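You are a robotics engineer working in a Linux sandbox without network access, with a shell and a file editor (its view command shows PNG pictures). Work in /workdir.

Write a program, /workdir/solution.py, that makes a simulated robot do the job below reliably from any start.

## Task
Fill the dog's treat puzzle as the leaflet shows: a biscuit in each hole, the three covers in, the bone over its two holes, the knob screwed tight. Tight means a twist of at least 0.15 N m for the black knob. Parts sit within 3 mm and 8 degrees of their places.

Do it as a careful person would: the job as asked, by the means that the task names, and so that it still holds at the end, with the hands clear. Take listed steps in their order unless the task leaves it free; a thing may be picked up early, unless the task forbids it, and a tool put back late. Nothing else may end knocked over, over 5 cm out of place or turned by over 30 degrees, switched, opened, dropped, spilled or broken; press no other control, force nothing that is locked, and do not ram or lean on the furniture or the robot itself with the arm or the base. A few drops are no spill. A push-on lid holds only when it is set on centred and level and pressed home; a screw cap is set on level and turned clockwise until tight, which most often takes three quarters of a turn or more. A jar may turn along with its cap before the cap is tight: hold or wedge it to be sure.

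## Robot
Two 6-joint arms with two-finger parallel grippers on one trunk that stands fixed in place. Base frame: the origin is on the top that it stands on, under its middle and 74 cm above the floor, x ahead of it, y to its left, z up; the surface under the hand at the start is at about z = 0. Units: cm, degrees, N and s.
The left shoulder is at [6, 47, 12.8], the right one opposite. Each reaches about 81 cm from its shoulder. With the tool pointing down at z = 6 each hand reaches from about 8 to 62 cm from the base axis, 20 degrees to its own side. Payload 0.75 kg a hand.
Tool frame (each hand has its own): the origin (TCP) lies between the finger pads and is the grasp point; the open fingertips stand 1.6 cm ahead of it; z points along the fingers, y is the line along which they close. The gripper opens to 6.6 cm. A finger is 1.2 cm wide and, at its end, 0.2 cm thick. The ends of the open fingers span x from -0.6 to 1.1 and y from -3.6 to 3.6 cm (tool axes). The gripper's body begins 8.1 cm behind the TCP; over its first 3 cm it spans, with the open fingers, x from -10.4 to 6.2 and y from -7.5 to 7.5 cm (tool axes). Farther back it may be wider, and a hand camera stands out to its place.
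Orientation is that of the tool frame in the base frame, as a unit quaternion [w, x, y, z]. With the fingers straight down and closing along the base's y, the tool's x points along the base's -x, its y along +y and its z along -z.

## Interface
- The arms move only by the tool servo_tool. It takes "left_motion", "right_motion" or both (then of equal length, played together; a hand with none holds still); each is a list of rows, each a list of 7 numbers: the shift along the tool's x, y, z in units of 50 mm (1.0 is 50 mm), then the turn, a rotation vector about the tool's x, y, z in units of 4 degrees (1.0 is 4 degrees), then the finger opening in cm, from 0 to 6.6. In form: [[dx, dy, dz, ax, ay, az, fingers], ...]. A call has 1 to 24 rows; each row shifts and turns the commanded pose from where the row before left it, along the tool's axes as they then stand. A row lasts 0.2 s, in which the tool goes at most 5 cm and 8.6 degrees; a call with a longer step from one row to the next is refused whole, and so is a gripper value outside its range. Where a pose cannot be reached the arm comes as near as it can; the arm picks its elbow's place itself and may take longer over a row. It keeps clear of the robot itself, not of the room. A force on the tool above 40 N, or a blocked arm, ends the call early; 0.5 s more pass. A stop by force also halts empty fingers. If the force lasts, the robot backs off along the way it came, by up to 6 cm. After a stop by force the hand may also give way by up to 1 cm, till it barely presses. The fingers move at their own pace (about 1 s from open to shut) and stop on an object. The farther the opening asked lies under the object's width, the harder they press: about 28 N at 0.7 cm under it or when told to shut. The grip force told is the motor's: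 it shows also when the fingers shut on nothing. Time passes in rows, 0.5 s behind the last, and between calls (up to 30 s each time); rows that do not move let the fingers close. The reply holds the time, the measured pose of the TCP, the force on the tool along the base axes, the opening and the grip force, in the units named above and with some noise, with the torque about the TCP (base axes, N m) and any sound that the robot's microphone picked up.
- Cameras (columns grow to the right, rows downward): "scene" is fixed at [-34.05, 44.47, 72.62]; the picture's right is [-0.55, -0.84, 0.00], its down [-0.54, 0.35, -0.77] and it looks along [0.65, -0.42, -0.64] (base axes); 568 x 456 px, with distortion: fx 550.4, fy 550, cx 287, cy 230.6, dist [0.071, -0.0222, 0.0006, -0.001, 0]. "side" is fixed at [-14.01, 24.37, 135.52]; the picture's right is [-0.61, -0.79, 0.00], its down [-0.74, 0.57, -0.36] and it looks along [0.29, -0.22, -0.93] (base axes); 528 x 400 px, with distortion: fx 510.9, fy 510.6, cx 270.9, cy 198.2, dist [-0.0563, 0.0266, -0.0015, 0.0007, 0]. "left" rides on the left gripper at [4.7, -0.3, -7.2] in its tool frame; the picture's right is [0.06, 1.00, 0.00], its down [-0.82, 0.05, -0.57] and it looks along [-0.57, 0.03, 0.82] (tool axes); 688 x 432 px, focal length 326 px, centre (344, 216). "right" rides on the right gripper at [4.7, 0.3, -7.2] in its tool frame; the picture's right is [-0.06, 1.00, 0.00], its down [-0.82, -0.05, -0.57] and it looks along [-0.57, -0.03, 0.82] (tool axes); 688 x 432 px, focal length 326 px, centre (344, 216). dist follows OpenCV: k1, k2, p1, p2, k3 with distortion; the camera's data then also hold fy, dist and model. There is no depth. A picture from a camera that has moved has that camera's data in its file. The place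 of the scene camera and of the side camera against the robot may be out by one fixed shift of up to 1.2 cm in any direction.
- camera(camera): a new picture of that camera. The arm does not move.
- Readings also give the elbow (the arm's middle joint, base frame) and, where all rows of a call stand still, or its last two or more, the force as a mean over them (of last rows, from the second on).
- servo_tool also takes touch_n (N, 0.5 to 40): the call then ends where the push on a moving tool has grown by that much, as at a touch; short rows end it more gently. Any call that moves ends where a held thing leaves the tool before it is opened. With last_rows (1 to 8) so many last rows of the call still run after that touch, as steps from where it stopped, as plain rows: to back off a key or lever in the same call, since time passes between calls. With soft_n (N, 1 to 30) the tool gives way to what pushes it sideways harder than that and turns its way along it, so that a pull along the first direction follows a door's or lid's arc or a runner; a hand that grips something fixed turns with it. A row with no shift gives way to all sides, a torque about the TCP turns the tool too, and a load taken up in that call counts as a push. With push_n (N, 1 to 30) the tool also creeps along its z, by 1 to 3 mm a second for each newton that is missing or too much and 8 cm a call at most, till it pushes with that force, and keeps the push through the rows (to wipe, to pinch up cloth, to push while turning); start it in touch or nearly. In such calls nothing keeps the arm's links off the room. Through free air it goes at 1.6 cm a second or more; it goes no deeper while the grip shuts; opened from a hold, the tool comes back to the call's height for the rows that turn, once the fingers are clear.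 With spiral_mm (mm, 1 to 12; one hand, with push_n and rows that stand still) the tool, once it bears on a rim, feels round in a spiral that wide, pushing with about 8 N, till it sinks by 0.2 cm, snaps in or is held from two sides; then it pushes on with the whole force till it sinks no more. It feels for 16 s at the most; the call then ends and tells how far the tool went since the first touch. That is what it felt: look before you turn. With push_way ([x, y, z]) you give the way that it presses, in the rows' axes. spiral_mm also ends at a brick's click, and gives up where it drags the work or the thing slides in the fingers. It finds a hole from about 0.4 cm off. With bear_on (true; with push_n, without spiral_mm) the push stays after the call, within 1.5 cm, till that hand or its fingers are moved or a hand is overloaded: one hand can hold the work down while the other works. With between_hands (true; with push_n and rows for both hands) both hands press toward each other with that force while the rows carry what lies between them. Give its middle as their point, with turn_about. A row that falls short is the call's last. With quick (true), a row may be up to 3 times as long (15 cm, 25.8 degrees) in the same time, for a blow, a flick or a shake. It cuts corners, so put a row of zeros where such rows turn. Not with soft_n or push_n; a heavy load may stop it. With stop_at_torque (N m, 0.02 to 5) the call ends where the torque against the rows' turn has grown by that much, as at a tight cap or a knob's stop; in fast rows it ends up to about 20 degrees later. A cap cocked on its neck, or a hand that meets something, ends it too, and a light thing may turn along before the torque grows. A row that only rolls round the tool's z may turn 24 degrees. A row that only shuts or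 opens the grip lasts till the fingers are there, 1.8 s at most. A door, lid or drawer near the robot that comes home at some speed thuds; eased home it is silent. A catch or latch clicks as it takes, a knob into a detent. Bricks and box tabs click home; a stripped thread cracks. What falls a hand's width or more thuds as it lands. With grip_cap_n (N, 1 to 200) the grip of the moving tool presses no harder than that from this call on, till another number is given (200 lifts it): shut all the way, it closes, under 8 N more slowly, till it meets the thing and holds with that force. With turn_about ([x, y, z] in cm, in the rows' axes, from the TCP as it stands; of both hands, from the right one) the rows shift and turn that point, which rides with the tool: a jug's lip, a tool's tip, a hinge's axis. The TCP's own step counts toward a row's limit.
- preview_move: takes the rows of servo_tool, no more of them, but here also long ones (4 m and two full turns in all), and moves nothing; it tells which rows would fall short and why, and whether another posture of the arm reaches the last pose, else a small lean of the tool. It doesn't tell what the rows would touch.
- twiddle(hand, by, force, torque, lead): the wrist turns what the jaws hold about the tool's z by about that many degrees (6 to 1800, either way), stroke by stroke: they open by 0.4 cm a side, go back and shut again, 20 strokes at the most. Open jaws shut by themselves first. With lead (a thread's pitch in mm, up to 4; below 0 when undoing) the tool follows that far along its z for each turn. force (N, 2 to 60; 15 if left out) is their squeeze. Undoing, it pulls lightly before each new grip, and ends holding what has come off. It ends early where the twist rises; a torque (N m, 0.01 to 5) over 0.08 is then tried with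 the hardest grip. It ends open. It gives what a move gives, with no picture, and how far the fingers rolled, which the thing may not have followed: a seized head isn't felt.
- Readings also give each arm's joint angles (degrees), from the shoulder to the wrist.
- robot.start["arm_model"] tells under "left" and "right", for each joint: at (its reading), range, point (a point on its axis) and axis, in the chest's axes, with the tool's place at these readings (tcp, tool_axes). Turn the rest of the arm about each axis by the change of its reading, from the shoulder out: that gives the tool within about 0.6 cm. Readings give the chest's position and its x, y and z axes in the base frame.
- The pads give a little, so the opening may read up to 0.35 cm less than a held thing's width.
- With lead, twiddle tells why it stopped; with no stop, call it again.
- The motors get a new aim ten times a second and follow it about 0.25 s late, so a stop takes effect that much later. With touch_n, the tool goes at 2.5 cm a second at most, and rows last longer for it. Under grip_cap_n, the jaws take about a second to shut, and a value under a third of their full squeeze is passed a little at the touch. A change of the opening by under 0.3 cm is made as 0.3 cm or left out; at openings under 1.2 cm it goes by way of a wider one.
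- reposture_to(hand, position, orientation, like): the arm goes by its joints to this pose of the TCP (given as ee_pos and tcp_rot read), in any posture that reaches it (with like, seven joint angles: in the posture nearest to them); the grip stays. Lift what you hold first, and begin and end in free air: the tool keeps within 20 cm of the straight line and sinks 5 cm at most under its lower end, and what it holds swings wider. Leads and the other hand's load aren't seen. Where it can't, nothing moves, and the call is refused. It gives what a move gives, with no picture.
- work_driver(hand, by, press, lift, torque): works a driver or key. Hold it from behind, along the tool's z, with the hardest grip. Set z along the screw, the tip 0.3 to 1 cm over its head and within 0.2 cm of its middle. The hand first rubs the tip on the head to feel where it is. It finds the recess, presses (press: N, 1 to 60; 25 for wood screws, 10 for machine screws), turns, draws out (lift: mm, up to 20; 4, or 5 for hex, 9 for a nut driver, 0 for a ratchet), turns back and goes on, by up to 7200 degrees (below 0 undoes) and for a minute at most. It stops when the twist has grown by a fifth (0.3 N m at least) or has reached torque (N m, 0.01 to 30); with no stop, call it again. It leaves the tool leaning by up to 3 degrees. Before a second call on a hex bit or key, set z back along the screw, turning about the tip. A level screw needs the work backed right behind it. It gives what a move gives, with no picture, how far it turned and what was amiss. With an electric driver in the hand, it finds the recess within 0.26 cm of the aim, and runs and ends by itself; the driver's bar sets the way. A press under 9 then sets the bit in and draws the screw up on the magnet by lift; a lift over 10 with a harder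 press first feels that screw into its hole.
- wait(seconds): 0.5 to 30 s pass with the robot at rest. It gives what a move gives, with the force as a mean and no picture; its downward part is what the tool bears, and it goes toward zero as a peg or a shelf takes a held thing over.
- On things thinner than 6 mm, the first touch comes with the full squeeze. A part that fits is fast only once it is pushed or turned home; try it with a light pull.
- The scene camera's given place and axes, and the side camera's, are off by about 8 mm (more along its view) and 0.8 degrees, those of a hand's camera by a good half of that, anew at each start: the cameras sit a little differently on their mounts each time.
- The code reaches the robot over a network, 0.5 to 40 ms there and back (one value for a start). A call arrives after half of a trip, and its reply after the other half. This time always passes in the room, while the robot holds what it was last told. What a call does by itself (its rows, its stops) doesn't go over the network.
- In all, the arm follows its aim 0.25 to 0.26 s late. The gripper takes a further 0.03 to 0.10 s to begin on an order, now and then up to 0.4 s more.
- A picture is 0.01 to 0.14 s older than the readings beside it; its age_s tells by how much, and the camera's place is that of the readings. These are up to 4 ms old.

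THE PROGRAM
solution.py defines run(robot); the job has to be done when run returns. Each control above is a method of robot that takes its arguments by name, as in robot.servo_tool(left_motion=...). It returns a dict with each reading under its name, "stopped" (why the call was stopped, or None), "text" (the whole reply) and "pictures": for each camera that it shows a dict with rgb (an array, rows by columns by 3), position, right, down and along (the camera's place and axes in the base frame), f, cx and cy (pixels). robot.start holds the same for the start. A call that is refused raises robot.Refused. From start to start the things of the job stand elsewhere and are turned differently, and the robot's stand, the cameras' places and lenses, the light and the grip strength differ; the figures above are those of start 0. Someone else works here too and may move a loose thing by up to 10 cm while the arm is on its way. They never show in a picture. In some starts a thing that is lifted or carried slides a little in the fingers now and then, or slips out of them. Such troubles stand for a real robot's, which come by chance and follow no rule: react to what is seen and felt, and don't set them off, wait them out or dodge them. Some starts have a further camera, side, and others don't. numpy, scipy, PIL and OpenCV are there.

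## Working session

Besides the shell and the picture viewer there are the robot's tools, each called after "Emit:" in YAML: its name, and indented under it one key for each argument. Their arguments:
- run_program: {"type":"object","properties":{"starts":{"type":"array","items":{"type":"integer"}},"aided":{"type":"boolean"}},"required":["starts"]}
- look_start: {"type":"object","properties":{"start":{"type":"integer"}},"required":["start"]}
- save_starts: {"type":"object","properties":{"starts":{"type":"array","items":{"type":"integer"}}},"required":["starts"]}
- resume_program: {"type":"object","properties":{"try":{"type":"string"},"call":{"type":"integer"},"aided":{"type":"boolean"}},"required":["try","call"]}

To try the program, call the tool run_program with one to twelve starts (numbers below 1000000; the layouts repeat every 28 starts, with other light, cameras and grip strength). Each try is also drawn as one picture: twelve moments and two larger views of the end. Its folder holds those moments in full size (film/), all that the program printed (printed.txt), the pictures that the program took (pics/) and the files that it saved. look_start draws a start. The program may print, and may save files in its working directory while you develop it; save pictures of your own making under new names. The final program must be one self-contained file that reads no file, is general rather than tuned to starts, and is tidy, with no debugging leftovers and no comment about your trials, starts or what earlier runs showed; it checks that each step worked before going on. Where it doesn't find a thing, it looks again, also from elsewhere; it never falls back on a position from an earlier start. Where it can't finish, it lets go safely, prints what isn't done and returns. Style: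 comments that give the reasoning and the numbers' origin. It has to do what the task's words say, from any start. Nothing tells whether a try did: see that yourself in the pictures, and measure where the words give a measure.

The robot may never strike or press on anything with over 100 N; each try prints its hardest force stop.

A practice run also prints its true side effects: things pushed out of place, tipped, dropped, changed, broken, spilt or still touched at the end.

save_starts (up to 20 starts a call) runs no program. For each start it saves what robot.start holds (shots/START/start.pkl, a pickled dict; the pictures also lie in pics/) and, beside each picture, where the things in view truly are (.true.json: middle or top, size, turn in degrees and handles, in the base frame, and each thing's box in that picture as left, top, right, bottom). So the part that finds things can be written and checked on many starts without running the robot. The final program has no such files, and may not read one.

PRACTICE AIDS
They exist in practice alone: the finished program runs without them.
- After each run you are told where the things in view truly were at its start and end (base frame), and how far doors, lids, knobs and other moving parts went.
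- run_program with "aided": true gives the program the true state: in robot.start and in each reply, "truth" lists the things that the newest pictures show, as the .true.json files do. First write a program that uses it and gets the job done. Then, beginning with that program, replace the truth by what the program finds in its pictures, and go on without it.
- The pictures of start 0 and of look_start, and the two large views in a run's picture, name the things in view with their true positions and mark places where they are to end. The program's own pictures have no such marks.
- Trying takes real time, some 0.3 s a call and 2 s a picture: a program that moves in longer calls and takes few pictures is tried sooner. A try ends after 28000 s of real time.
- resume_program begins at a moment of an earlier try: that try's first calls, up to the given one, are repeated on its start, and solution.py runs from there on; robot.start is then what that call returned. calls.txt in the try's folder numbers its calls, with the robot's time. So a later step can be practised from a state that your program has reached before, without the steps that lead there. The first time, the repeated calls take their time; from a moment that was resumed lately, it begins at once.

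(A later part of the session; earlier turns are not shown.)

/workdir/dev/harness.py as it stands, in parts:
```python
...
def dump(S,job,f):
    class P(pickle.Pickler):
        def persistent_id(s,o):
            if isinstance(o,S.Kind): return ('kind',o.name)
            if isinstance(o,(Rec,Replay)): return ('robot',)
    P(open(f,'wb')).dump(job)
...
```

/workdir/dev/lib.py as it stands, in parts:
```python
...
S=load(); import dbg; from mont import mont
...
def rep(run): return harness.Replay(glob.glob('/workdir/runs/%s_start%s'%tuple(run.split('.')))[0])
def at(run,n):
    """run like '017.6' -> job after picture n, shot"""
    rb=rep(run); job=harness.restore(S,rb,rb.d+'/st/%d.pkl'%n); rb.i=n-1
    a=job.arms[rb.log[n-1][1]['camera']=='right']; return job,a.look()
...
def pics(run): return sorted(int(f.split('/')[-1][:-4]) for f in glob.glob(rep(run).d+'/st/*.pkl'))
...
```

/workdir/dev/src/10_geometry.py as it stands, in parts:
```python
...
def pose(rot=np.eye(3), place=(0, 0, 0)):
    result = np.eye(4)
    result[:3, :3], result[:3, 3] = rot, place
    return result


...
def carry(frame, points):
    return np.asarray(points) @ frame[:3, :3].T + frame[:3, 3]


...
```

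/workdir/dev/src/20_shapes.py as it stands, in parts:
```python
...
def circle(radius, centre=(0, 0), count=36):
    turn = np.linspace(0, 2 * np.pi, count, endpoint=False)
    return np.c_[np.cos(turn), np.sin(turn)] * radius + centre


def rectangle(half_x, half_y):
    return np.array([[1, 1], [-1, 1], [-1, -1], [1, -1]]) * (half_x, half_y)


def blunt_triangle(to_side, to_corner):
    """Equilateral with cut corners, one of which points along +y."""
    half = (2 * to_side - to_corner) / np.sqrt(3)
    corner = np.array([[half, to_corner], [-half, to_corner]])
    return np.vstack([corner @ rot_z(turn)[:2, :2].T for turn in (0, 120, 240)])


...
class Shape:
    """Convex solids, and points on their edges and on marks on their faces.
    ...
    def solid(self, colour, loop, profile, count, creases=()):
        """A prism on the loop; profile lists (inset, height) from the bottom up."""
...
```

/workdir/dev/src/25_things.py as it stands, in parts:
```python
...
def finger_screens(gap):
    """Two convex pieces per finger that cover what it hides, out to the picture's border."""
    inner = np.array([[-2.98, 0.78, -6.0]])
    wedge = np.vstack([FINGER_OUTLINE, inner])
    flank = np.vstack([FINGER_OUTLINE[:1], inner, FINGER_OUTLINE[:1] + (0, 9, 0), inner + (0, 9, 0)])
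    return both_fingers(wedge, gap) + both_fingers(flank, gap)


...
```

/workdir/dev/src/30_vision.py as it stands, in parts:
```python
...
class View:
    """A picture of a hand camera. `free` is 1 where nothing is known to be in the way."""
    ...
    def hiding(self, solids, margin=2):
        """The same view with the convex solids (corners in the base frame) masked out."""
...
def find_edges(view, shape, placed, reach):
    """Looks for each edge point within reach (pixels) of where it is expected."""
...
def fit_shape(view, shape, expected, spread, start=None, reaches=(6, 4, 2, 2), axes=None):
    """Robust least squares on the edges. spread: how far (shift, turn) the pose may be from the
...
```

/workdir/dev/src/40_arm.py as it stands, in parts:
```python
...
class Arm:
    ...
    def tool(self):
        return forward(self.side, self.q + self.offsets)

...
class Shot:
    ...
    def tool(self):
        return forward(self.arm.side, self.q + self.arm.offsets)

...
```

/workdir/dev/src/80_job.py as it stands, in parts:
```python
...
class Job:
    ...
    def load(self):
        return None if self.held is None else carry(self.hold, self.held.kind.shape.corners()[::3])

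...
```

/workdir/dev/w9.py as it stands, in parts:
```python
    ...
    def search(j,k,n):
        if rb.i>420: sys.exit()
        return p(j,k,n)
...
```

```bash
cd /workdir/dev; cat harness.py loader.py lib.py ed.py load.py summ.py; cat w18.py w17.py
```

```text
"""dev only: logs all replies, traces the job's steps, replays offline"""
import sys,pickle,time,traceback,functools,copy,os,json
import numpy as np,cv2
np.set_printoptions(precision=2,suppress=True,linewidth=250)
STD=('time_s','left_','right_','chest','taken','left joints allow','right joints allow','stops so far')
class Rec:
    def __init__(s,robot): s._r=robot; s.start=robot.start; s.Refused=robot.Refused; s.log=[]; s.n=0; s.t=0; s.truth=robot.start.get('truth'); s.npic=0
    def __getattr__(s,name):
        def call(**kw):
            o=getattr(s._r,name)(**kw); s.n+=1; s.t=o.get('time_s',s.t); s.truth=o.get('truth',s.truth); r=dict(o)
            if o.get('pictures'):
                s.npic+=1; r['pictures']={k:{**v,'rgb':cv2.imencode('.png',v['rgb'],[cv2.IMWRITE_PNG_COMPRESSION,1])[1]} for k,v in o['pictures'].items()}
            s.log.append((name,kw,r)); ex=[l for l in o['text'].split('\n') if l and not l.startswith(STD)]
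            if ex or o.get('stopped'): print('   ! call',s.n,name,o.get('stopped'),ex)
            return o
        return call
    def save(s): pickle.dump((s.start,[None]*(s.n-len(s.log))+s.log),open('rec.pkl','wb'))
class Replay:
    class Refused(Exception): pass
    def __init__(s,d): s.start,s.log=pickle.load(open(d+'/rec.pkl','rb')); s.i=sum(x is None for x in s.log); s.d=d
    def __getattr__(s,name):
        def call(**kw):
            if s.i>=len(s.log): raise SystemExit('end of log')
            n,k,o=s.log[s.i]; s.i+=1
            if n!=name: raise SystemExit('diverged at %d'%s.i)
            o=dict(o)
            if o.get('pictures'): o['pictures']={k:{**v,'rgb':cv2.imdecode(v['rgb'],1)} for k,v in o['pictures'].items()}
            return o
        return call
def short(S,x):
    if isinstance(x,np.ndarray): return '[%.2f %.2f %.2f|%.1f %.1f]'%(*x[:3,3],S.yaw_of(x),S.lean_of(x)) if x.shape==(4,4) else str(x) if x.size<7 else 'arr'
    if isinstance(x,(float,np.floating)): return '%.2f'%x
    if isinstance(x,S.Arm): return x.side[0].upper()
    if isinstance(x,S.Thing): return x.kind.name+short(S,x.pose)
    if isinstance(x,(S.Kind,S.Seat)): return x.name
    if isinstance(x,S.Fit): return 'fit%s s%.2f n%d'%(short(S,x.pose),x.score,x.count)
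    if isinstance(x,S.Move): return 'move(%.1f %s tilt %.0f turn %d)'%(x.cost,x.arm and x.arm.side,np.degrees(np.arcsin(x.grip[2,0]))*-1 if x.grip is not None else 0,x.turn)
    if isinstance(x,(tuple,list)): return '('+' '.join(short(S,a) for a in x[:6])+')'
    if isinstance(x,(bool,np.bool_,int,str,type(None))): return str(x)
    return '_'
def trace(S,rec,extra={}):
    depth=[0]
    def wrap(cls,name,pre=True,post=None):
        f=getattr(cls,name,None)
        if f is None: return
        @functools.wraps(f)
        def g(*a,**k):
            head=' '*depth[0]+name+' '+' '.join(short(S,x) for x in a[1:])
            if pre: print('#%d t%.0f %s'%(rec.n,rec.t,head))
            depth[0]+=1; n0=rec.n; t0=time.process_time()
            try: r=f(*a,**k)
            except S.Setback as e:
                if not getattr(e,'told',0): e.told=1; print('#%d SETBACK in %s: %s'%(rec.n,name,e))
                raise
            finally: depth[0]-=1
            if post or not pre: print('#%d   %s -> %s %s'%(rec.n,head if not pre else ' '*depth[0]+name,short(S,r),post(a,r,rec.n-n0,time.process_time()-t0) if post else ''))
            return r
        setattr(cls,name,g)
    def hold(a,r,n,t):
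        j=a[0]; P=a[1].tool()@j.hold; tr=[x for x in (rec.truth or []) if j.held.kind.name.split()[0] in x['name'].replace('round dog','') and np.linalg.norm(np.array(x['centre'][:2])-P[:2,3])<3]
        return 'hold %s axis %s at %s %s'%(j.hold[:3,3],j.hold[:3,2]*57.3,short(S,P),[(x['centre'],x['yaw'],x['tilt']) for x in tr] or '')
    J=S.Job
    for n in 'calibrate search see_board take line_up put_in put_down screw_on set_aside tighten hand_over right_up'.split(): wrap(J,n)
    wrap(J,'plan',False,lambda a,r,n,t:'cpu %.1f'%t); wrap(J,'sight',False); wrap(J,'measure_hold',False,hold); wrap(J,'lower',False,lambda a,r,n,t:'%d calls miss %s'%(n,a[2]-S.carry(a[1].tool,a[0].hold[:3,3])))
    wrap(S.Arm,'settle',False,lambda a,r,n,t:'%d calls miss %s'%(n,a[1]-S.carry(a[0].tool,a[4] if len(a)>4 else np.zeros(3)))); wrap(S.Arm,'fingers',False,lambda a,r,n,t:'gap %.2f'%a[0].gap)
    wrap(S.Scene,'track_board',False,lambda a,r,n,t:short(S,a[0].board)); wrap(S.Scene,'find_leaflet',False,lambda a,r,n,t:short(S,a[0].leaflet))
    wrap(S.Calibration,'solve',False,lambda a,r,n,t:'n %d cost %.1f'%(len(a[0].boards),a[0].cost)); wrap(J,'insert',False)
    wrap(J,'check_seat',False,lambda a,r,n,t:short(S,a[0].last)); wrap(J,'grip_knob',False)
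    f=S.Scene.enter
    def enter(s,kind,placed,*a,**k):
        n=len(s.loose); r=f(s,kind,placed,*a,**k)
        if len(s.loose)>n: print('#%d    new %s %s'%(rec.n,kind.name,short(S,placed)))
        return r
    S.Scene.enter=enter
def dump(S,job,f):
    class P(pickle.Pickler):
        def persistent_id(s,o):
            if isinstance(o,S.Kind): return ('kind',o.name)
            if isinstance(o,(Rec,Replay)): return ('robot',)
    P(open(f,'wb')).dump(job)
def restore(S,rec,f):
    class U(pickle.Unpickler):
        def persistent_load(s,p): return rec if p[0]=='robot' else next(k for k in S.KINDS if k.name==p[1])
    return U(open(f,'rb')).load()
def checkpoints(S,rec,d):
    os.makedirs(d,exist_ok=True)
    for n in ('fill','put_in','tighten','recover'):
        def mk(f):
            def g(job,*a,**k):
                if not os.path.exists(f'{d}/{rec.n}.pkl') or isinstance(rec._r,Replay): dump(S,job,f'{d}/{rec.n}.pkl')
                return f(job,*a,**k)
            return g
        setattr(S.Job,n,mk(getattr(S.Job,n)))
def looks(S,rec,job):
    """job state as it was when the picture of call n had been used"""
    os.makedirs('st',exist_ok=True); f=S.Arm.play; g=S.Arm.look; done=[None]
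    def flush():
        if done[0]: dump(S,job,'st/%d.pkl'%done[0]); done[0]=None
    def play(*a,**k): flush(); return f(*a,**k)
    def look(*a,**k): flush(); r=g(*a,**k); done[0]=rec.n; return r
    S.Arm.play=play; S.Arm.look=look; rec.flush=flush
def resume(robot,run,n,fn,out='out.txt'):
    if out: sys.stdout=open(out,'w',buffering=1)
    from load import load
    S=load(); rec=Rec(robot); rec.n=n; trace(S,rec); job=restore(S,rec,f'/workdir/runs/{run}/ck/{n}.pkl'); t=time.time()
    if not isinstance(robot,Replay): checkpoints(S,rec,'ck'); looks(S,rec,job)
    try: fn(S,rec,job)
    except SystemExit as e: print('exit',e)
    except Exception: traceback.print_exc(file=sys.stdout)
    print('calls',rec.n,'pics',rec.npic,'wall %.0f cpu %.0f'%(time.time()-t,time.process_time()))
    if not isinstance(robot,Replay): rec.flush(); rec.save()
    return S,rec,job
def main(robot,after=None,out='out.txt',new=False):
    if out: sys.stdout=open(out,'w',buffering=1)
    from load import load
    if not isinstance(robot,Replay): os.system('cp -r /workdir/dev/src .')
    S=load(src=robot.d+'/src') if isinstance(robot,Replay) and not new else load(); rec=Rec(robot); trace(S,rec); t=time.time(); job=S.Job(rec)
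    if not isinstance(robot,Replay): checkpoints(S,rec,'ck'); looks(S,rec,job)
    if after: after(S,rec,job)
    try: job.run()
    except SystemExit as e: print('exit',e)
    except Exception: traceback.print_exc(file=sys.stdout)
    print('calls',rec.n,'pics',rec.npic,'wall %.0f cpu %.0f'%(time.time()-t,time.process_time()))
    if not isinstance(robot,Replay): rec.flush(); rec.save()
    return S,rec,job
import sys
sys.path.insert(0,'/workdir/dev')
import harness
def run(robot): harness.main(robot)
import harness,sys,glob,numpy as np,cv2,functools
from load import load
S=load(); import dbg; from mont import mont
short=lambda x:harness.short(S,x)
@functools.lru_cache(1)
def rep(run): return harness.Replay(glob.glob('/workdir/runs/%s_start%s'%tuple(run.split('.')))[0])
def at(run,n):
    """run like '017.6' -> job after picture n, shot"""
    rb=rep(run); job=harness.restore(S,rb,rb.d+'/st/%d.pkl'%n); rb.i=n-1
    a=job.arms[rb.log[n-1][1]['camera']=='right']; return job,a.look()
def truth(run,n,name): return [(t['centre'],t['yaw'],t['tilt']) for t in rep(run).log[n-1][2].get('truth',[]) if name in t['name']]
def pics(run): return sorted(int(f.split('/')[-1][:-4]) for f in glob.glob(rep(run).d+'/st/*.pkl'))
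def over(run,n,plain=False):
    job,sh=at(run,n); v=sh.view(); sc=job.scene; items=[]
    if sc.board is not None and not plain:
        items=[(S.BOARD,sc.board)]+[(t.kind.shape,t.pose) for t in sc.loose+sc.seated()]
        if job.held is not None: items.append((job.held.kind.shape,sh.tool()@job.hold))
    v.free[:]=1
    return dbg.draw(v,items),'%s #%d'%(run,n)
if __name__=='__main__':
    ims=[over(a.split(':')[0],int(n)) for a in sys.argv[1:] for n in a.split(':')[1].split(',')]
    mont(ims,'/workdir/view/m1.png',2,1 if len(ims)<5 else .85)
def sub(f,a,b):
    f='/workdir/dev/src/'+[x for x in __import__('os').listdir('/workdir/dev/src') if x.startswith(str(f))][0]
    s=open(f).read(); assert s.count(a)==1,(f,a,s.count(a)); open(f,'w').write(s.replace(a,b))
import glob,sys,types
def load(upto='99',src='/workdir/dev/src'):
    m=types.ModuleType('S'); sys.modules['S']=m
    for f in sorted(glob.glob(src+'/*.py')):
        if f.split('/')[-1][:2]<=upto: exec(compile(open(f).read(),f,'exec'),m.__dict__)
    return m
import sys,glob,re
for d in sorted(glob.glob('/workdir/runs/%s_start*'%sys.argv[1]),key=lambda d:int(d.split('start')[1])):
    print('==',d.split('/')[-1])
    L=open(d+'/out.txt').read().split('\n')
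    for i,l in enumerate(L):
        if re.search(r'SETBACK|^   ! |Error|^exit|^calls|^twist|^idle|^Not|^Done|lower.*False|check_seat.*False|set_aside|put_down|right_up|see_board',l) and 'torque grew' not in l: print(re.sub(r' +',' ',l.split(" ['")[0])[:170])
from lib import *
import sys
ims=[]
for run,n,name in [('018.9',int(sys.argv[1]),'square cover'),('018.9',int(sys.argv[2]),'round cover')]:
    job,sh=at(run,n); v=sh.view(); v.free[:]=1; t=[t for t in job.scene.loose if t.kind.name==name][0]
    ims.append((dbg.draw(v,[(t.kind.shape,t.pose)],85,4),'%s #%d'%(run,n)))
mont(ims,'/workdir/view/m1.png',2,1)
from lib import *
import sys
ims=[]
for a in sys.argv[1:]:
  run=a.split(':')[0]
  for n in map(int,a.split(':')[1].split(',')):
    job,sh=at(run,n); v=sh.view(); P=sh.tool()@job.hold
    a=dbg.draw(v,[(job.held.kind.shape,P)],105,3.2); v2=job.scene.board_view(job.without_load(sh))
    c=np.round(v.project(S.carry(P,job.held.kind.shape.corners().mean(0)))); o=np.clip(c,105,np.array([688,432])-105).astype(int)-105
    e=S.find_edges(v2,S.BOARD,job.scene.board,2)
    for p,h in zip(e['pixel'],e['hit']): cv2.circle(a,tuple(int(x) for x in np.round(((p-o+.5)*3.2-.5)*8)),10,(0,255,255) if h else (0,0,255),-1,cv2.LINE_AA,3)
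    ims.append((a,'%s #%d'%(run,n)))
mont(ims,'/workdir/view/m1.png',2,1)
```

```bash
cd /workdir/dev; cat dbg.py w5.py; ls ../runs | tail -30; df -h /workdir | tail -1
```

```text
import numpy as np,cv2,sys
S=sys.modules['S']
np.set_printoptions(precision=2,suppress=True,linewidth=220)
def img(view,gamma=.8): return (255*np.clip((view.shade**2-2)/255,0,1)**gamma)[...,::-1].astype(np.uint8).copy()
def draw(view,items,box=None,scale=1,gamma=.8):
    im=img(view,gamma); im[(view.free<.5)&(np.indices(im.shape[:2]).sum(0)%8==0)]=(90,60,60); o=np.zeros(2)
    if box:
        c=np.round(view.project(S.carry(items[0][1],items[0][0].corners().mean(0)))); c=np.clip(c,box,np.array(im.shape[1::-1])-box).astype(int); o=c-box; im=im[o[1]:o[1]+2*box,o[0]:o[0]+2*box]
    im=cv2.resize(im,None,fx=scale,fy=scale,interpolation=cv2.INTER_CUBIC)
    for sh,T in items:
        e=S.find_edges(view,sh,T,2)
        if e is None: continue
        r=((e['found']-e['pixel'])*e['normal']).sum(1)
        for p,h,x in zip(e['pixel'],e['hit'],r): cv2.circle(im,tuple(int(a) for a in np.round(((p-o+.5)*scale-.5)*8)),7,(255,255,0) if h and abs(x)<1.2 else (255,0,255),-1,cv2.LINE_AA,3)
    return im
from lib import *
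import sys
def calls(run,a,b,name,seat,side):
    rb=rep(run)
    for n in range(a,b+1):
        nm,kw,r=rb.log[n-1]; tr=r.get('truth',[])
        B=[t for t in tr if 'board' in t['name']]; c=[t for t in tr if name in t['name']]
        if not B or not c: print(n,nm); continue
        B=S.upright(*B[0]['centre'][:2],3.5,B[0]['yaw']); hole=S.carry(B,(*seat,0))
        t=min(c,key=lambda t:np.linalg.norm(np.array(t['centre'][:2])-hole[:2]))
        rows=np.array(kw.get(side+'_motion',[[0]*7])).sum(0)
        print(n,nm[:5],'rows',rows[:3]*5,'off',np.array(t['centre'][:2])-hole[:2],'foot',t['foot_top_z'][0],'yaw %.0f'%(t['yaw']-S.yaw_of(B)),'tilt',t['tilt'],r.get(side+'_force'),r.get(side+'_ee_pos'))
if __name__=='__main__': calls('017.0',340,354,'triangle',(9.2,-4.8),'right')
005_start15
005_start2
006_start0
007_start1
008_start1
009_start1
010_start1
011_start1
012_start1
013_start1
014_start1
015_start1
016_start1
017_start0
017_start2
017_start3
017_start4
017_start5
017_start6
018_start0
018_start2
018_start3
018_start4
018_start5
018_start6
018_start8
018_start9
019_start0
019_start6
020_start6
/dev/vda        252G  3.8G   78G   5% /
```

```bash
cd /workdir/dev; export OMP_NUM_THREADS=1; python w18.py 268 198
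```

```text
(no output)
```

View /workdir/view/m1.png

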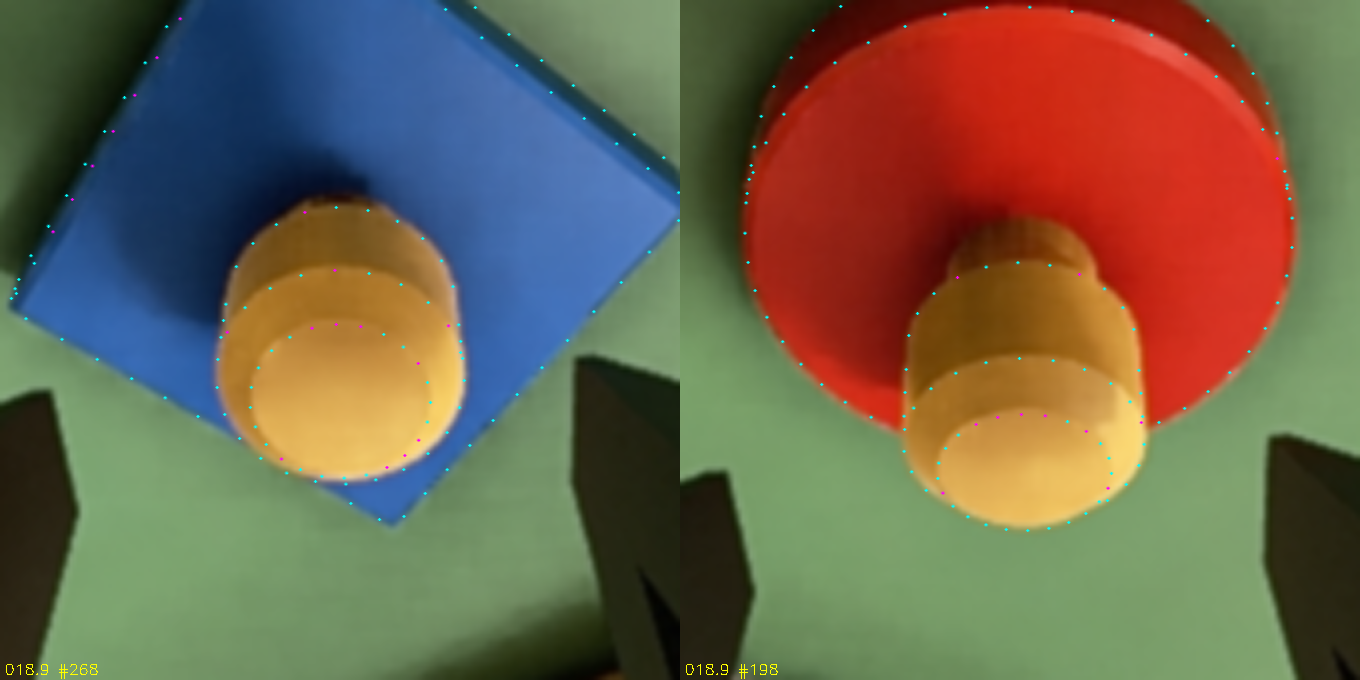

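```bash
cd /workdir/dev; export OMP_NUM_THREADS=1; cat > x1.py <<'E'
from lib import *
import re,pickle
# collect close views of loose and held parts
out=[]
for s in (0,2,3,4,5,6,8,9):
    run='018.%d'%s; L=open(rep(run).d+'/out.txt').read().split('\n'); P=set(pics(run))
    for l in L:
        m=re.match(r'#(\d+) +(sight|measure_hold) ',l)
        if not m or int(m[1]) not in P: continue
        n=int(m[1]); job,sh=at(run,n)
        if m[2]=='sight':
            nm=re.search(r'sight [LR] ([a-z ]+)\[([-\d.]+) ([-\d.]+)',l)
            T=[t for t in job.scene.loose if t.kind.name==nm[1]]
            if not T: continue
            t=min(T,key=lambda t:abs(t.pose[0,3]-float(nm[2]))+abs(t.pose[1,3]-float(nm[3]))); kind=t.kind; pose=t.pose; hold=None
        else:
            if job.held is None: continue
            kind=job.held.kind; pose=sh.tool()@job.hold; hold=job.hold
        r=rep(run).log[n-1][2]
        out.append(dict(run=run,n=n,kind=kind.name,pose=pose,hold=hold,tool=sh.tool(),mount=sh.arm.mount,bal=sh.arm.balance,gap=sh.gap,pic=r['pictures'][sh.arm.side],truth=r.get('truth'),board=job.scene.board))
pickle.dump(out,open('close018.pkl','wb')); print(len(out))
import collections; print(collections.Counter((o['kind'],o['hold'] is None) for o in out))
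for t in out[0]['truth']: print(t)
E
python x1.py 2>&1 | cut -c1-330
```

```text
350
Counter({('biscuit', False): 92, ('biscuit', True): 82, ('square cover', False): 23, ('round cover', False): 22, ('triangle cover', False): 21, ('bone', False): 21, ('triangle cover', True): 16, ('knob', False): 16, ('bone', True): 15, ('round cover', True): 14, ('square cover', True): 14, ('knob', True): 14})
{'name': 'treat puzzle board', 'centre': [31.6, -2.4, 3.2], 'size': [29.0, 19.0, 6.4], 'yaw': -102.0, 'tilt': 0, 'foot_top_z': [0.0, 6.4]}
{'name': 'round dog biscuit', 'centre': [52.0, 29.5, 0.8], 'size': [2.4, 2.4, 1.5], 'yaw': -111.0, 'tilt': 0, 'foot_top_z': [0.0, 1.5]}
{'name': 'round dog biscuit', 'centre': [13.4, 14.2, 0.8], 'size': [2.4, 2.4, 1.5], 'yaw': -65.0, 'tilt': 0, 'foot_top_z': [0.0, 1.5]}
{'name': 'round dog biscuit', 'centre': [18.0, 32.0, 0.8], 'size': [2.4, 2.4, 1.5], 'yaw': 168.0, 'tilt': 0, 'foot_top_z': [0.0, 1.5]}
{'name': 'round dog biscuit', 'centre': [44.4, 29.8, 0.8], 'size': [2.4, 2.4, 1.5], 'yaw': 33.0, 'tilt': 0, 'foot_top_z': [0.0, 1.5]}
{'name': 'round dog biscuit', 'centre': [10.6, 27.5, 0.8], 'size': [2.4, 2.4, 1.5], 'yaw': -10.0, 'tilt': 0, 'foot_top_z': [0.0, 1.5]}
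{'name': 'round cover', 'centre': [43.7, -20.1, 1.7], 'size': [5.2, 5.2, 3.4], 'yaw': 164.0, 'tilt': 0, 'foot_top_z': [0.0, 3.4]}
{'name': 'square cover', 'centre': [17.7, -19.0, 1.7], 'size': [4.8, 4.8, 3.4], 'yaw': -106.0, 'tilt': 0, 'foot_top_z': [0.0, 3.4]}
{'name': 'triangle cover', 'centre': [27.4, -31.3, 1.7], 'size': [5.7, 5.0, 3.4], 'yaw': 42.0, 'tilt': 0, 'foot_top_z': [0.0, 3.4]}
{'name': 'wooden bone', 'centre': [31.6, 25.9, 0.8], 'size': [15.8, 5.4, 1.6], 'yaw': 176.0, 'tilt': 0, 'foot_top_z': [0.0, 1.6]}
{'name': 'black knob', 'centre': [12.5, 2.5, 1.1], 'size': [3.2, 3.2, 2.1], 'yaw': 104.0, 'tilt': 0, 'foot_top_z': [0.0, 2.1]}
{'name': 'leaflet', 'centre': [61.4, -9.7, 13.3], 'size': [42.0, 19.3, 26.5], 'yaw': -81.0, 'tilt': 0, 'foot_top_z': [0.0, 26.5]}
```

```bash
cd /workdir/dev; export OMP_NUM_THREADS=1; cat > x2.py <<'E'
from lib import *
import pickle
D=pickle.load(open('close018.pkl','rb'))
def view(o):
    p={**o['pic'],'rgb':cv2.imdecode(o['pic']['rgb'],1)}
    v=S.View(p,o['tool']@o['mount'],o['bal'])
    return v.hiding([S.carry(o['tool'],s) for s in S.finger_screens(o['gap'])],margin=3)
def mk(name,g,b,bb,cre,hr=1.05,z0=1.95,z1=3.08,ch=.3,z2=3.4,h=.8):
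    plate={'round cover':S.circle(2.6+g,count=48),'square cover':S.rectangle(2.4+g,2.4+g),'triangle cover':S.blunt_triangle(2.0+g,2.95+g)}[name]
    col={'r':'red','s':'blue','t':'green'}[name[0]]
    prof=([(bb,0),(0,bb)] if bb else [(0,0)])+([(0,h-b),(b,h)] if b else [(0,h)]); k=2 if bb else 1
    sh=S.Shape().solid(col,plate,prof,48,creases=tuple(k+c for c in cre))
    sh.solid(None,S.circle(.6,count=12),[(0,h),(0,z0)],0)
    return sh.solid('wood',S.circle(hr),[(0,z0),(0,z1),(ch,z2)],24,creases=(1,2))
def test(V,name,*a,**k):
    sh=mk(name,*a,**k); R={}; cost=[]; ms=[]
    for o,v in V:
        if o['hold'] is None: f=S.fit_shape(v,sh,o['pose'],[1,1,.3,3,3,10 if name[0]!='r' else .1]); ms.append([f.pose[2,3],*(f.pose[:2,2]*57.3)])
        else: f=S.fit_shape(v,sh,o['pose'],[.5,.2,.5,3,6,6 if name[0]!='r' else 1.5],axes=o['tool'][:3,:3])
        e=S.find_edges(v,sh,f.pose,2); r=((e['found']-e['pixel'])*e['normal']).sum(1); z=e['point'][:,2]
        ok=e['hit']
        for zz,rr,c in zip(z[ok],r[ok],e['crease'][ok]): R.setdefault((round(zz,1),bool(c)),[]).append(rr)
        cost+=list(np.where(ok,np.minimum(r**2,1.5),1.5))
    ms=np.array(ms)
    print(name[:3],a,k,'cost %.3f'%np.mean(cost),'z %.2f sd%.2f lean rms %.2f'%(ms[:,0].mean(),ms[:,0].std(),np.sqrt((ms[:,1:]**2).mean())),' '.join('%.1f%s:%.2f(%.2f)'%(k[0],'c' if k[1] else '',np.median(v),np.median(abs(v-np.median(v)))) for k,v in sorted(R.items()) if len(v)>60))
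if __name__=='__main__':
  for name in ('round cover','square cover','triangle cover'):
    V=[(o,view(o)) for o in D if o['kind']==name]
    for a in [(0,0,0,(0,)),(0,0,0,()),(0,.1,0,(0,)),(0,.1,0,()),(0,.1,.1,(0,)),(0,.12,0,(0,)),(0,.15,0,(0,)),(0,.15,0,(0,1)),(0,.12,.06,(0,))]: test(V,name,*a)
E
time python x2.py
```

```text
rou (0, 0, 0, (0,)) {} cost 0.314 z 0.05 sd0.07 lean rms 0.49 0.0:-0.18(0.41) 0.2:-0.01(0.32) 0.4:0.05(0.30) 0.6:0.12(0.31) 0.8:0.06(0.22) 0.8c:0.04(0.43) 2.0:0.14(0.15) 3.1:0.12(0.17) 3.1c:-0.10(0.22) 3.4c:-0.08(0.21)
rou (0, 0, 0, ()) {} cost 0.287 z 0.03 sd0.06 lean rms 0.53 0.0:-0.20(0.34) 0.2:0.05(0.34) 0.4:0.11(0.33) 0.6:0.23(0.32) 0.8:0.05(0.23) 2.0:0.15(0.18) 3.1:0.15(0.18) 3.1c:-0.08(0.25) 3.4c:-0.07(0.18)
rou (0, 0.1, 0, (0,)) {} cost 0.395 z 0.11 sd0.08 lean rms 0.85 0.0:-0.06(0.32) 0.2:-0.04(0.34) 0.4:0.05(0.24) 0.5:0.09(0.31) 0.7:0.19(0.25) 0.7c:-0.22(0.90) 2.0:0.17(0.19) 3.1:-0.06(0.19) 3.1c:-0.21(0.24) 3.4c:-0.16(0.25)
rou (0, 0.1, 0, ()) {} cost 0.323 z 0.10 sd0.07 lean rms 0.87 0.0:-0.11(0.33) 0.2:-0.08(0.42) 0.4:0.06(0.35) 0.5:0.10(0.33) 0.7:0.19(0.25) 2.0:0.17(0.19) 3.1:-0.04(0.20) 3.1c:-0.24(0.22) 3.4c:-0.15(0.23)
rou (0, 0.1, 0.1, (0,)) {} cost 0.411 z 0.12 sd0.07 lean rms 0.79 0.1:-0.02(0.30) 0.2:-0.11(0.25) 0.4:-0.09(0.31) 0.6:-0.02(0.30) 0.7:0.19(0.25) 0.7c:-0.17(1.00) 2.0:0.13(0.20) 3.1:-0.08(0.19) 3.1c:-0.24(0.24) 3.4c:-0.16(0.24)
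rou (0, 0.12, 0, (0,)) {} cost 0.408 z 0.12 sd0.08 lean rms 0.93 0.0:-0.09(0.34) 0.2:-0.04(0.33) 0.3:0.04(0.24) 0.5:0.09(0.29) 0.7:0.22(0.27) 0.7c:-0.22(0.93) 2.0:0.16(0.19) 3.1:-0.08(0.19) 3.1c:-0.24(0.24) 3.4c:-0.18(0.25)
rou (0, 0.15, 0, (0,)) {} cost 0.425 z 0.14 sd0.08 lean rms 1.04 0.0:-0.10(0.35) 0.2:-0.06(0.35) 0.3:0.00(0.24) 0.5:0.12(0.32) 0.6:0.25(0.28) 0.6c:-0.18(0.93) 2.0:0.17(0.19) 3.1:-0.14(0.21) 3.1c:-0.26(0.24) 3.4c:-0.19(0.26)
rou (0, 0.15, 0, (0, 1)) {} cost 0.630 z 0.21 sd0.08 lean rms 1.15 0.0:-0.13(0.38) 0.2:-0.20(0.27) 0.3:-0.12(0.26) 0.5:-0.10(0.26) 0.6:0.05(0.26) 0.6c:-0.30(0.98) 0.8c:1.55(0.77) 2.0:0.08(0.17) 3.1:-0.26(0.25) 3.1c:-0.32(0.25) 3.4c:-0.28(0.31)
rou (0, 0.12, 0.06, (0,)) {} cost 0.412 z 0.13 sd0.07 lean rms 0.88 0.1:-0.03(0.28) 0.2:-0.10(0.31) 0.4:-0.05(0.29) 0.5:-0.01(0.28) 0.7:0.21(0.26) 0.7c:-0.14(0.94) 2.0:0.14(0.21) 3.1:-0.10(0.20) 3.1c:-0.25(0.24) 3.4c:-0.18(0.25)
squ (0, 0, 0, (0,)) {} cost 0.431 z 0.06 sd0.08 lean rms 0.54 0.0:-0.43(0.49) 0.8:-0.04(0.21) 0.8c:0.10(0.21) 2.0:0.39(0.15) 3.1:0.28(0.17) 3.1c:-0.10(0.27) 3.4c:-0.04(0.24)
squ (0, 0, 0, ()) {} cost 0.428 z 0.03 sd0.10 lean rms 0.69 0.0:-0.09(0.15) 0.8:-0.07(0.21) 2.0:0.69(0.39) 3.1:0.28(0.18) 3.1c:0.04(0.27) 3.4c:-0.00(0.28)
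squ (0, 0.1, 0, (0,)) {} cost 0.442 z 0.12 sd0.08 lean rms 0.86 0.0:-0.34(0.59) 0.7:0.08(0.20) 0.7c:0.05(0.18) 2.0:0.48(0.20) 3.1:0.06(0.21) 3.1c:-0.14(0.26) 3.4c:-0.11(0.32)
squ (0, 0.1, 0, ()) {} cost 0.422 z 0.09 sd0.10 lean rms 0.97 0.0:-0.08(0.17) 0.7:0.04(0.24) 2.0:0.72(0.44) 3.1:0.09(0.23) 3.1c:-0.03(0.28) 3.4c:-0.06(0.31)
squ (0, 0.1, 0.1, (0,)) {} cost 0.445 z 0.13 sd0.08 lean rms 0.84 0.1:-0.40(0.65) 0.7:0.08(0.21) 0.7c:0.05(0.24) 2.0:0.48(0.22) 3.1:0.07(0.21) 3.1c:-0.11(0.25) 3.4c:-0.10(0.30)
squ (0, 0.12, 0, (0,)) {} cost 0.454 z 0.14 sd0.08 lean rms 0.92 0.0:-0.36(0.61) 0.7:0.10(0.22) 0.7c:0.06(0.19) 2.0:0.50(0.22) 3.1:0.04(0.21) 3.1c:-0.14(0.25) 3.4c:-0.12(0.31)
squ (0, 0.15, 0, (0,)) {} cost 0.457 z 0.15 sd0.08 lean rms 1.03 0.0:-0.29(0.54) 0.6:0.14(0.23) 0.6c:0.06(0.22) 2.0:0.52(0.23) 3.1:-0.00(0.23) 3.1c:-0.16(0.25) 3.4c:-0.14(0.33)
squ (0, 0.15, 0, (0, 1)) {} cost 0.688 z 0.21 sd0.09 lean rms 1.15 0.0:-0.41(0.64) 0.6:-0.02(0.23) 0.6c:-0.01(0.24) 0.8c:1.84(0.81) 2.0:0.46(0.24) 3.1:-0.13(0.26) 3.1c:-0.23(0.29) 3.4c:-0.17(0.37)
squ (0, 0.12, 0.06, (0,)) {} cost 0.450 z 0.14 sd0.08 lean rms 0.91 0.1:-0.38(0.63) 0.7:0.11(0.21) 0.7c:0.06(0.23) 2.0:0.50(0.23) 3.1:0.03(0.22) 3.1c:-0.14(0.26) 3.4c:-0.12(0.31)
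tri (0, 0, 0, (0,)) {} cost 0.362 z 0.02 sd0.07 lean rms 0.51 0.0:-0.25(0.32) 0.8:-0.03(0.22) 0.8c:0.07(0.23) 2.0:0.27(0.14) 3.1:0.21(0.13) 3.1c:-0.04(0.23) 3.4c:-0.04(0.17)
tri (0, 0, 0, ()) {} cost 0.343 z 0.01 sd0.07 lean rms 0.50 0.0:-0.09(0.16) 0.8:-0.03(0.19) 2.0:0.35(0.19) 3.1:0.23(0.14) 3.1c:-0.01(0.24) 3.4c:-0.03(0.18)
tri (0, 0.1, 0, (0,)) {} cost 0.378 z 0.06 sd0.08 lean rms 0.69 0.0:-0.25(0.40) 0.7:0.06(0.25) 0.7c:0.08(0.33) 2.0:0.30(0.15) 3.1:0.10(0.13) 3.1c:-0.07(0.27) 3.4c:-0.09(0.19)
tri (0, 0.1, 0, ()) {} cost 0.343 z 0.06 sd0.08 lean rms 0.68 0.0:-0.08(0.17) 0.7:0.04(0.22) 2.0:0.36(0.19) 3.1:0.11(0.13) 3.1c:-0.04(0.28) 3.4c:-0.08(0.20)
tri (0, 0.1, 0.1, (0,)) {} cost 0.375 z 0.06 sd0.08 lean rms 0.64 0.1:-0.25(0.50) 0.7:0.07(0.25) 0.7c:0.07(0.34) 2.0:0.28(0.16) 3.1:0.10(0.12) 3.1c:-0.07(0.27) 3.4c:-0.08(0.19)
tri (0, 0.12, 0, (0,)) {} cost 0.383 z 0.07 sd0.08 lean rms 0.72 0.0:-0.25(0.45) 0.7:0.08(0.25) 0.7c:0.11(0.37) 2.0:0.32(0.16) 3.1:0.07(0.13) 3.1c:-0.07(0.28) 3.4c:-0.09(0.20)
tri (0, 0.15, 0, (0,)) {} cost 0.392 z 0.08 sd0.09 lean rms 0.76 0.0:-0.25(0.43) 0.6:0.10(0.26) 0.6c:0.10(0.39) 2.0:0.32(0.17) 3.1:0.04(0.15) 3.1c:-0.10(0.27) 3.4c:-0.09(0.20)
tri (0, 0.15, 0, (0, 1)) {} cost 0.605 z 0.15 sd0.09 lean rms 0.89 0.0:-0.37(0.52) 0.6:-0.00(0.25) 0.6c:-0.03(0.37) 0.8c:1.72(0.78) 2.0:0.20(0.19) 3.1:-0.08(0.17) 3.1c:-0.17(0.29) 3.4c:-0.13(0.22)
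tri (0, 0.12, 0.06, (0,)) {} cost 0.383 z 0.07 sd0.08 lean rms 0.69 0.1:-0.25(0.48) 0.7:0.09(0.25) 0.7c:0.11(0.38) 2.0:0.30(0.16) 3.1:0.08(0.13) 3.1c:-0.07(0.26) 3.4c:-0.08(0.20)
real	0m14.375s
user	0m12.872s
sys	0m1.296s
```

```bash
cd /workdir/dev; export OMP_NUM_THREADS=1; cat > x3.py <<'E'
from x2 import *
for name in ('round cover','square cover','triangle cover'):
    V=[(o,view(o)) for o in D if o['kind']==name]
    for a,k in [((0,.1,0,(0,)),dict(h=.9)),((0,.1,.1,(0,)),dict(h=.9)),((0,.1,.1,()),dict(h=.9)),((0,.15,.1,(0,)),dict(h=.95)),((0,.1,.1,(0,)),dict(h=.9,z0=1.9,z1=3.1)),((0,.1,.1,(0,1)),dict(h=.9,z0=1.9,z1=3.1)),((0,.1,.1,(0,)),dict(h=.9,z0=1.9,z1=3.1,hr=1.06)),((0,.1,.15,(0,)),dict(h=.9,z0=1.9,z1=3.1))]: test(V,name,*a,**k)
E
time python x3.py
```

```text
rou (0, 0.1, 0, (0,)) {'h': 0.9} cost 0.314 z 0.05 sd0.07 lean rms 0.49 0.0:-0.18(0.41) 0.2:-0.01(0.32) 0.4:0.05(0.30) 0.6:0.12(0.31) 0.8:0.06(0.22) 0.8c:0.04(0.43) 2.0:0.14(0.15) 3.1:0.12(0.17) 3.1c:-0.10(0.22) 3.4c:-0.08(0.21)
rou (0, 0.1, 0.1, (0,)) {'h': 0.9} cost 0.342 z 0.05 sd0.06 lean rms 0.42 0.1:0.01(0.42) 0.3:-0.14(0.28) 0.5:-0.06(0.28) 0.6:-0.05(0.22) 0.8:0.06(0.21) 0.8c:-0.10(0.54) 2.0:0.08(0.17) 3.1:0.13(0.17) 3.1c:-0.08(0.21) 3.4:-0.14(0.09) 3.4c:-0.08(0.21)
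rou (0, 0.1, 0.1, ()) {'h': 0.9} cost 0.277 z 0.05 sd0.05 lean rms 0.46 0.1:-0.04(0.29) 0.3:-0.15(0.37) 0.5:-0.11(0.35) 0.6:-0.13(0.33) 0.8:0.04(0.22) 2.0:0.09(0.19) 3.1:0.14(0.17) 3.1c:-0.12(0.27) 3.4c:-0.07(0.17)
rou (0, 0.15, 0.1, (0,)) {'h': 0.95} cost 0.342 z 0.05 sd0.06 lean rms 0.42 0.1:0.01(0.42) 0.3:-0.14(0.28) 0.4:-0.06(0.28) 0.6:-0.05(0.22) 0.8:0.06(0.21) 0.8c:-0.10(0.54) 2.0:0.08(0.17) 3.1:0.13(0.17) 3.1c:-0.08(0.21) 3.4:-0.14(0.09) 3.4c:-0.08(0.21)
rou (0, 0.1, 0.1, (0,)) {'h': 0.9, 'z0': 1.9, 'z1': 3.1} cost 0.349 z 0.05 sd0.06 lean rms 0.46 0.1:0.03(0.37) 0.3:-0.07(0.30) 0.5:-0.01(0.31) 0.6:-0.01(0.29) 0.8:0.07(0.22) 0.8c:-0.07(0.61) 1.9:-0.17(0.24) 3.1:-0.00(0.21) 3.1c:0.04(0.19) 3.4c:-0.06(0.17)
rou (0, 0.1, 0.1, (0, 1)) {'h': 0.9, 'z0': 1.9, 'z1': 3.1} cost 0.497 z 0.08 sd0.08 lean rms 0.61 0.1:0.19(0.53) 0.3:-0.07(0.32) 0.5:-0.01(0.32) 0.6:0.08(0.28) 0.8:-0.07(0.28) 0.8c:0.00(0.45) 0.9c:0.92(0.83) 1.9:-0.16(0.25) 3.1:-0.11(0.19) 3.1c:0.02(0.20) 3.4c:-0.13(0.22)
rou (0, 0.1, 0.1, (0,)) {'h': 0.9, 'z0': 1.9, 'z1': 3.1, 'hr': 1.06} cost 0.373 z 0.02 sd0.06 lean rms 0.39 0.1:0.06(0.35) 0.3:-0.02(0.32) 0.5:0.01(0.31) 0.6:0.00(0.25) 0.8:0.16(0.22) 0.8c:-0.03(0.55) 1.9:-0.36(0.28) 3.1:-0.19(0.20) 3.1c:-0.01(0.17) 3.4c:-0.16(0.22)
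rou (0, 0.1, 0.15, (0,)) {'h': 0.9, 'z0': 1.9, 'z1': 3.1} cost 0.370 z 0.05 sd0.06 lean rms 0.44 0.2:0.05(0.55) 0.3:-0.11(0.28) 0.5:-0.04(0.30) 0.6:-0.01(0.20) 0.8:0.07(0.22) 0.8c:-0.05(0.60) 1.9:-0.20(0.26) 3.1:-0.01(0.20) 3.1c:0.02(0.18) 3.4c:-0.06(0.17)
squ (0, 0.1, 0, (0,)) {'h': 0.9} cost 0.431 z 0.06 sd0.08 lean rms 0.54 0.0:-0.43(0.49) 0.8:-0.04(0.21) 0.8c:0.10(0.21) 2.0:0.39(0.15) 3.1:0.28(0.17) 3.1c:-0.10(0.27) 3.4c:-0.04(0.24)
squ (0, 0.1, 0.1, (0,)) {'h': 0.9} cost 0.415 z 0.07 sd0.08 lean rms 0.52 0.1:-0.40(0.54) 0.8:-0.03(0.20) 0.8c:0.07(0.20) 2.0:0.39(0.14) 3.1:0.29(0.17) 3.1c:-0.07(0.25) 3.4c:-0.03(0.24)
squ (0, 0.1, 0.1, ()) {'h': 0.9} cost 0.417 z 0.03 sd0.10 lean rms 0.65 0.1:-0.08(0.16) 0.8:-0.06(0.21) 2.0:0.65(0.40) 3.1:0.28(0.18) 3.1c:0.02(0.27) 3.4c:-0.02(0.27)
squ (0, 0.15, 0.1, (0,)) {'h': 0.95} cost 0.415 z 0.07 sd0.08 lean rms 0.52 0.1:-0.40(0.54) 0.8:-0.03(0.20) 0.8c:0.07(0.20) 2.0:0.39(0.14) 3.1:0.29(0.17) 3.1c:-0.07(0.25) 3.4c:-0.03(0.24)
squ (0, 0.1, 0.1, (0,)) {'h': 0.9, 'z0': 1.9, 'z1': 3.1} cost 0.402 z 0.06 sd0.08 lean rms 0.55 0.1:-0.38(0.58) 0.8:-0.03(0.21) 0.8c:0.08(0.20) 1.9:0.14(0.21) 3.1:0.16(0.18) 3.1c:0.03(0.19) 3.4c:-0.03(0.25)
squ (0, 0.1, 0.1, (0, 1)) {'h': 0.9, 'z0': 1.9, 'z1': 3.1} cost 0.541 z 0.10 sd0.08 lean rms 0.66 0.1:-0.36(0.61) 0.8:-0.21(0.29) 0.8c:0.04(0.19) 0.9c:1.16(1.04) 1.9:0.13(0.18) 3.1:0.06(0.19) 3.1c:-0.01(0.20) 3.4c:-0.07(0.27)
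squ (0, 0.1, 0.1, (0,)) {'h': 0.9, 'z0': 1.9, 'z1': 3.1, 'hr': 1.06} cost 0.420 z 0.03 sd0.08 lean rms 0.47 0.1:-0.35(0.53) 0.8:0.08(0.20) 0.8c:0.15(0.22) 1.9:-0.02(0.21) 3.1:-0.04(0.22) 3.1c:-0.03(0.19) 3.4c:-0.14(0.31)
squ (0, 0.1, 0.15, (0,)) {'h': 0.9, 'z0': 1.9, 'z1': 3.1} cost 0.399 z 0.06 sd0.08 lean rms 0.54 0.2:-0.37(0.62) 0.8:-0.01(0.20) 0.8c:0.06(0.19) 1.9:0.13(0.22) 3.1:0.16(0.19) 3.1c:0.03(0.18) 3.4c:-0.03(0.25)
tri (0, 0.1, 0, (0,)) {'h': 0.9} cost 0.362 z 0.02 sd0.07 lean rms 0.51 0.0:-0.25(0.32) 0.8:-0.03(0.22) 0.8c:0.07(0.23) 2.0:0.27(0.14) 3.1:0.21(0.13) 3.1c:-0.04(0.23) 3.4c:-0.04(0.17)
tri (0, 0.1, 0.1, (0,)) {'h': 0.9} cost 0.357 z 0.02 sd0.08 lean rms 0.47 0.1:-0.25(0.40) 0.8:-0.03(0.22) 0.8c:0.08(0.25) 2.0:0.25(0.13) 3.1:0.21(0.13) 3.1c:-0.04(0.22) 3.4c:-0.04(0.17)
tri (0, 0.1, 0.1, ()) {'h': 0.9} cost 0.335 z 0.02 sd0.07 lean rms 0.46 0.1:-0.08(0.17) 0.8:-0.03(0.19) 2.0:0.32(0.18) 3.1:0.22(0.13) 3.1c:-0.01(0.24) 3.4c:-0.04(0.17)
tri (0, 0.15, 0.1, (0,)) {'h': 0.95} cost 0.357 z 0.02 sd0.08 lean rms 0.47 0.1:-0.25(0.40) 0.8:-0.03(0.22) 0.8c:0.08(0.25) 2.0:0.25(0.13) 3.1:0.21(0.13) 3.1c:-0.04(0.22) 3.4c:-0.04(0.17)
tri (0, 0.1, 0.1, (0,)) {'h': 0.9, 'z0': 1.9, 'z1': 3.1} cost 0.353 z 0.01 sd0.08 lean rms 0.49 0.1:-0.25(0.35) 0.8:-0.01(0.24) 0.8c:0.18(0.30) 1.9:0.02(0.17) 3.1:0.14(0.13) 3.1c:0.07(0.21) 3.4c:-0.04(0.18)
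tri (0, 0.1, 0.1, (0, 1)) {'h': 0.9, 'z0': 1.9, 'z1': 3.1} cost 0.461 z 0.05 sd0.07 lean rms 0.48 0.1:-0.25(0.50) 0.8:-0.05(0.21) 0.8c:0.05(0.23) 0.9c:0.61(0.84) 1.9:0.00(0.16) 3.1:0.07(0.12) 3.1c:0.06(0.21) 3.4c:-0.07(0.17)
tri (0, 0.1, 0.1, (0,)) {'h': 0.9, 'z0': 1.9, 'z1': 3.1, 'hr': 1.06} cost 0.371 z -0.04 sd0.08 lean rms 0.40 0.1:-0.23(0.30) 0.8:0.08(0.25) 0.8c:0.28(0.35) 1.9:-0.17(0.18) 3.1:0.02(0.13) 3.1c:0.07(0.23) 3.4c:-0.12(0.20)
tri (0, 0.1, 0.15, (0,)) {'h': 0.9, 'z0': 1.9, 'z1': 3.1} cost 0.352 z 0.01 sd0.07 lean rms 0.47 0.2:-0.25(0.45) 0.8:-0.01(0.24) 0.8c:0.12(0.28) 1.9:0.00(0.18) 3.1:0.14(0.13) 3.1c:0.08(0.21) 3.4c:-0.04(0.17)
real	0m13.462s
user	0m12.071s
sys	0m1.233s
```

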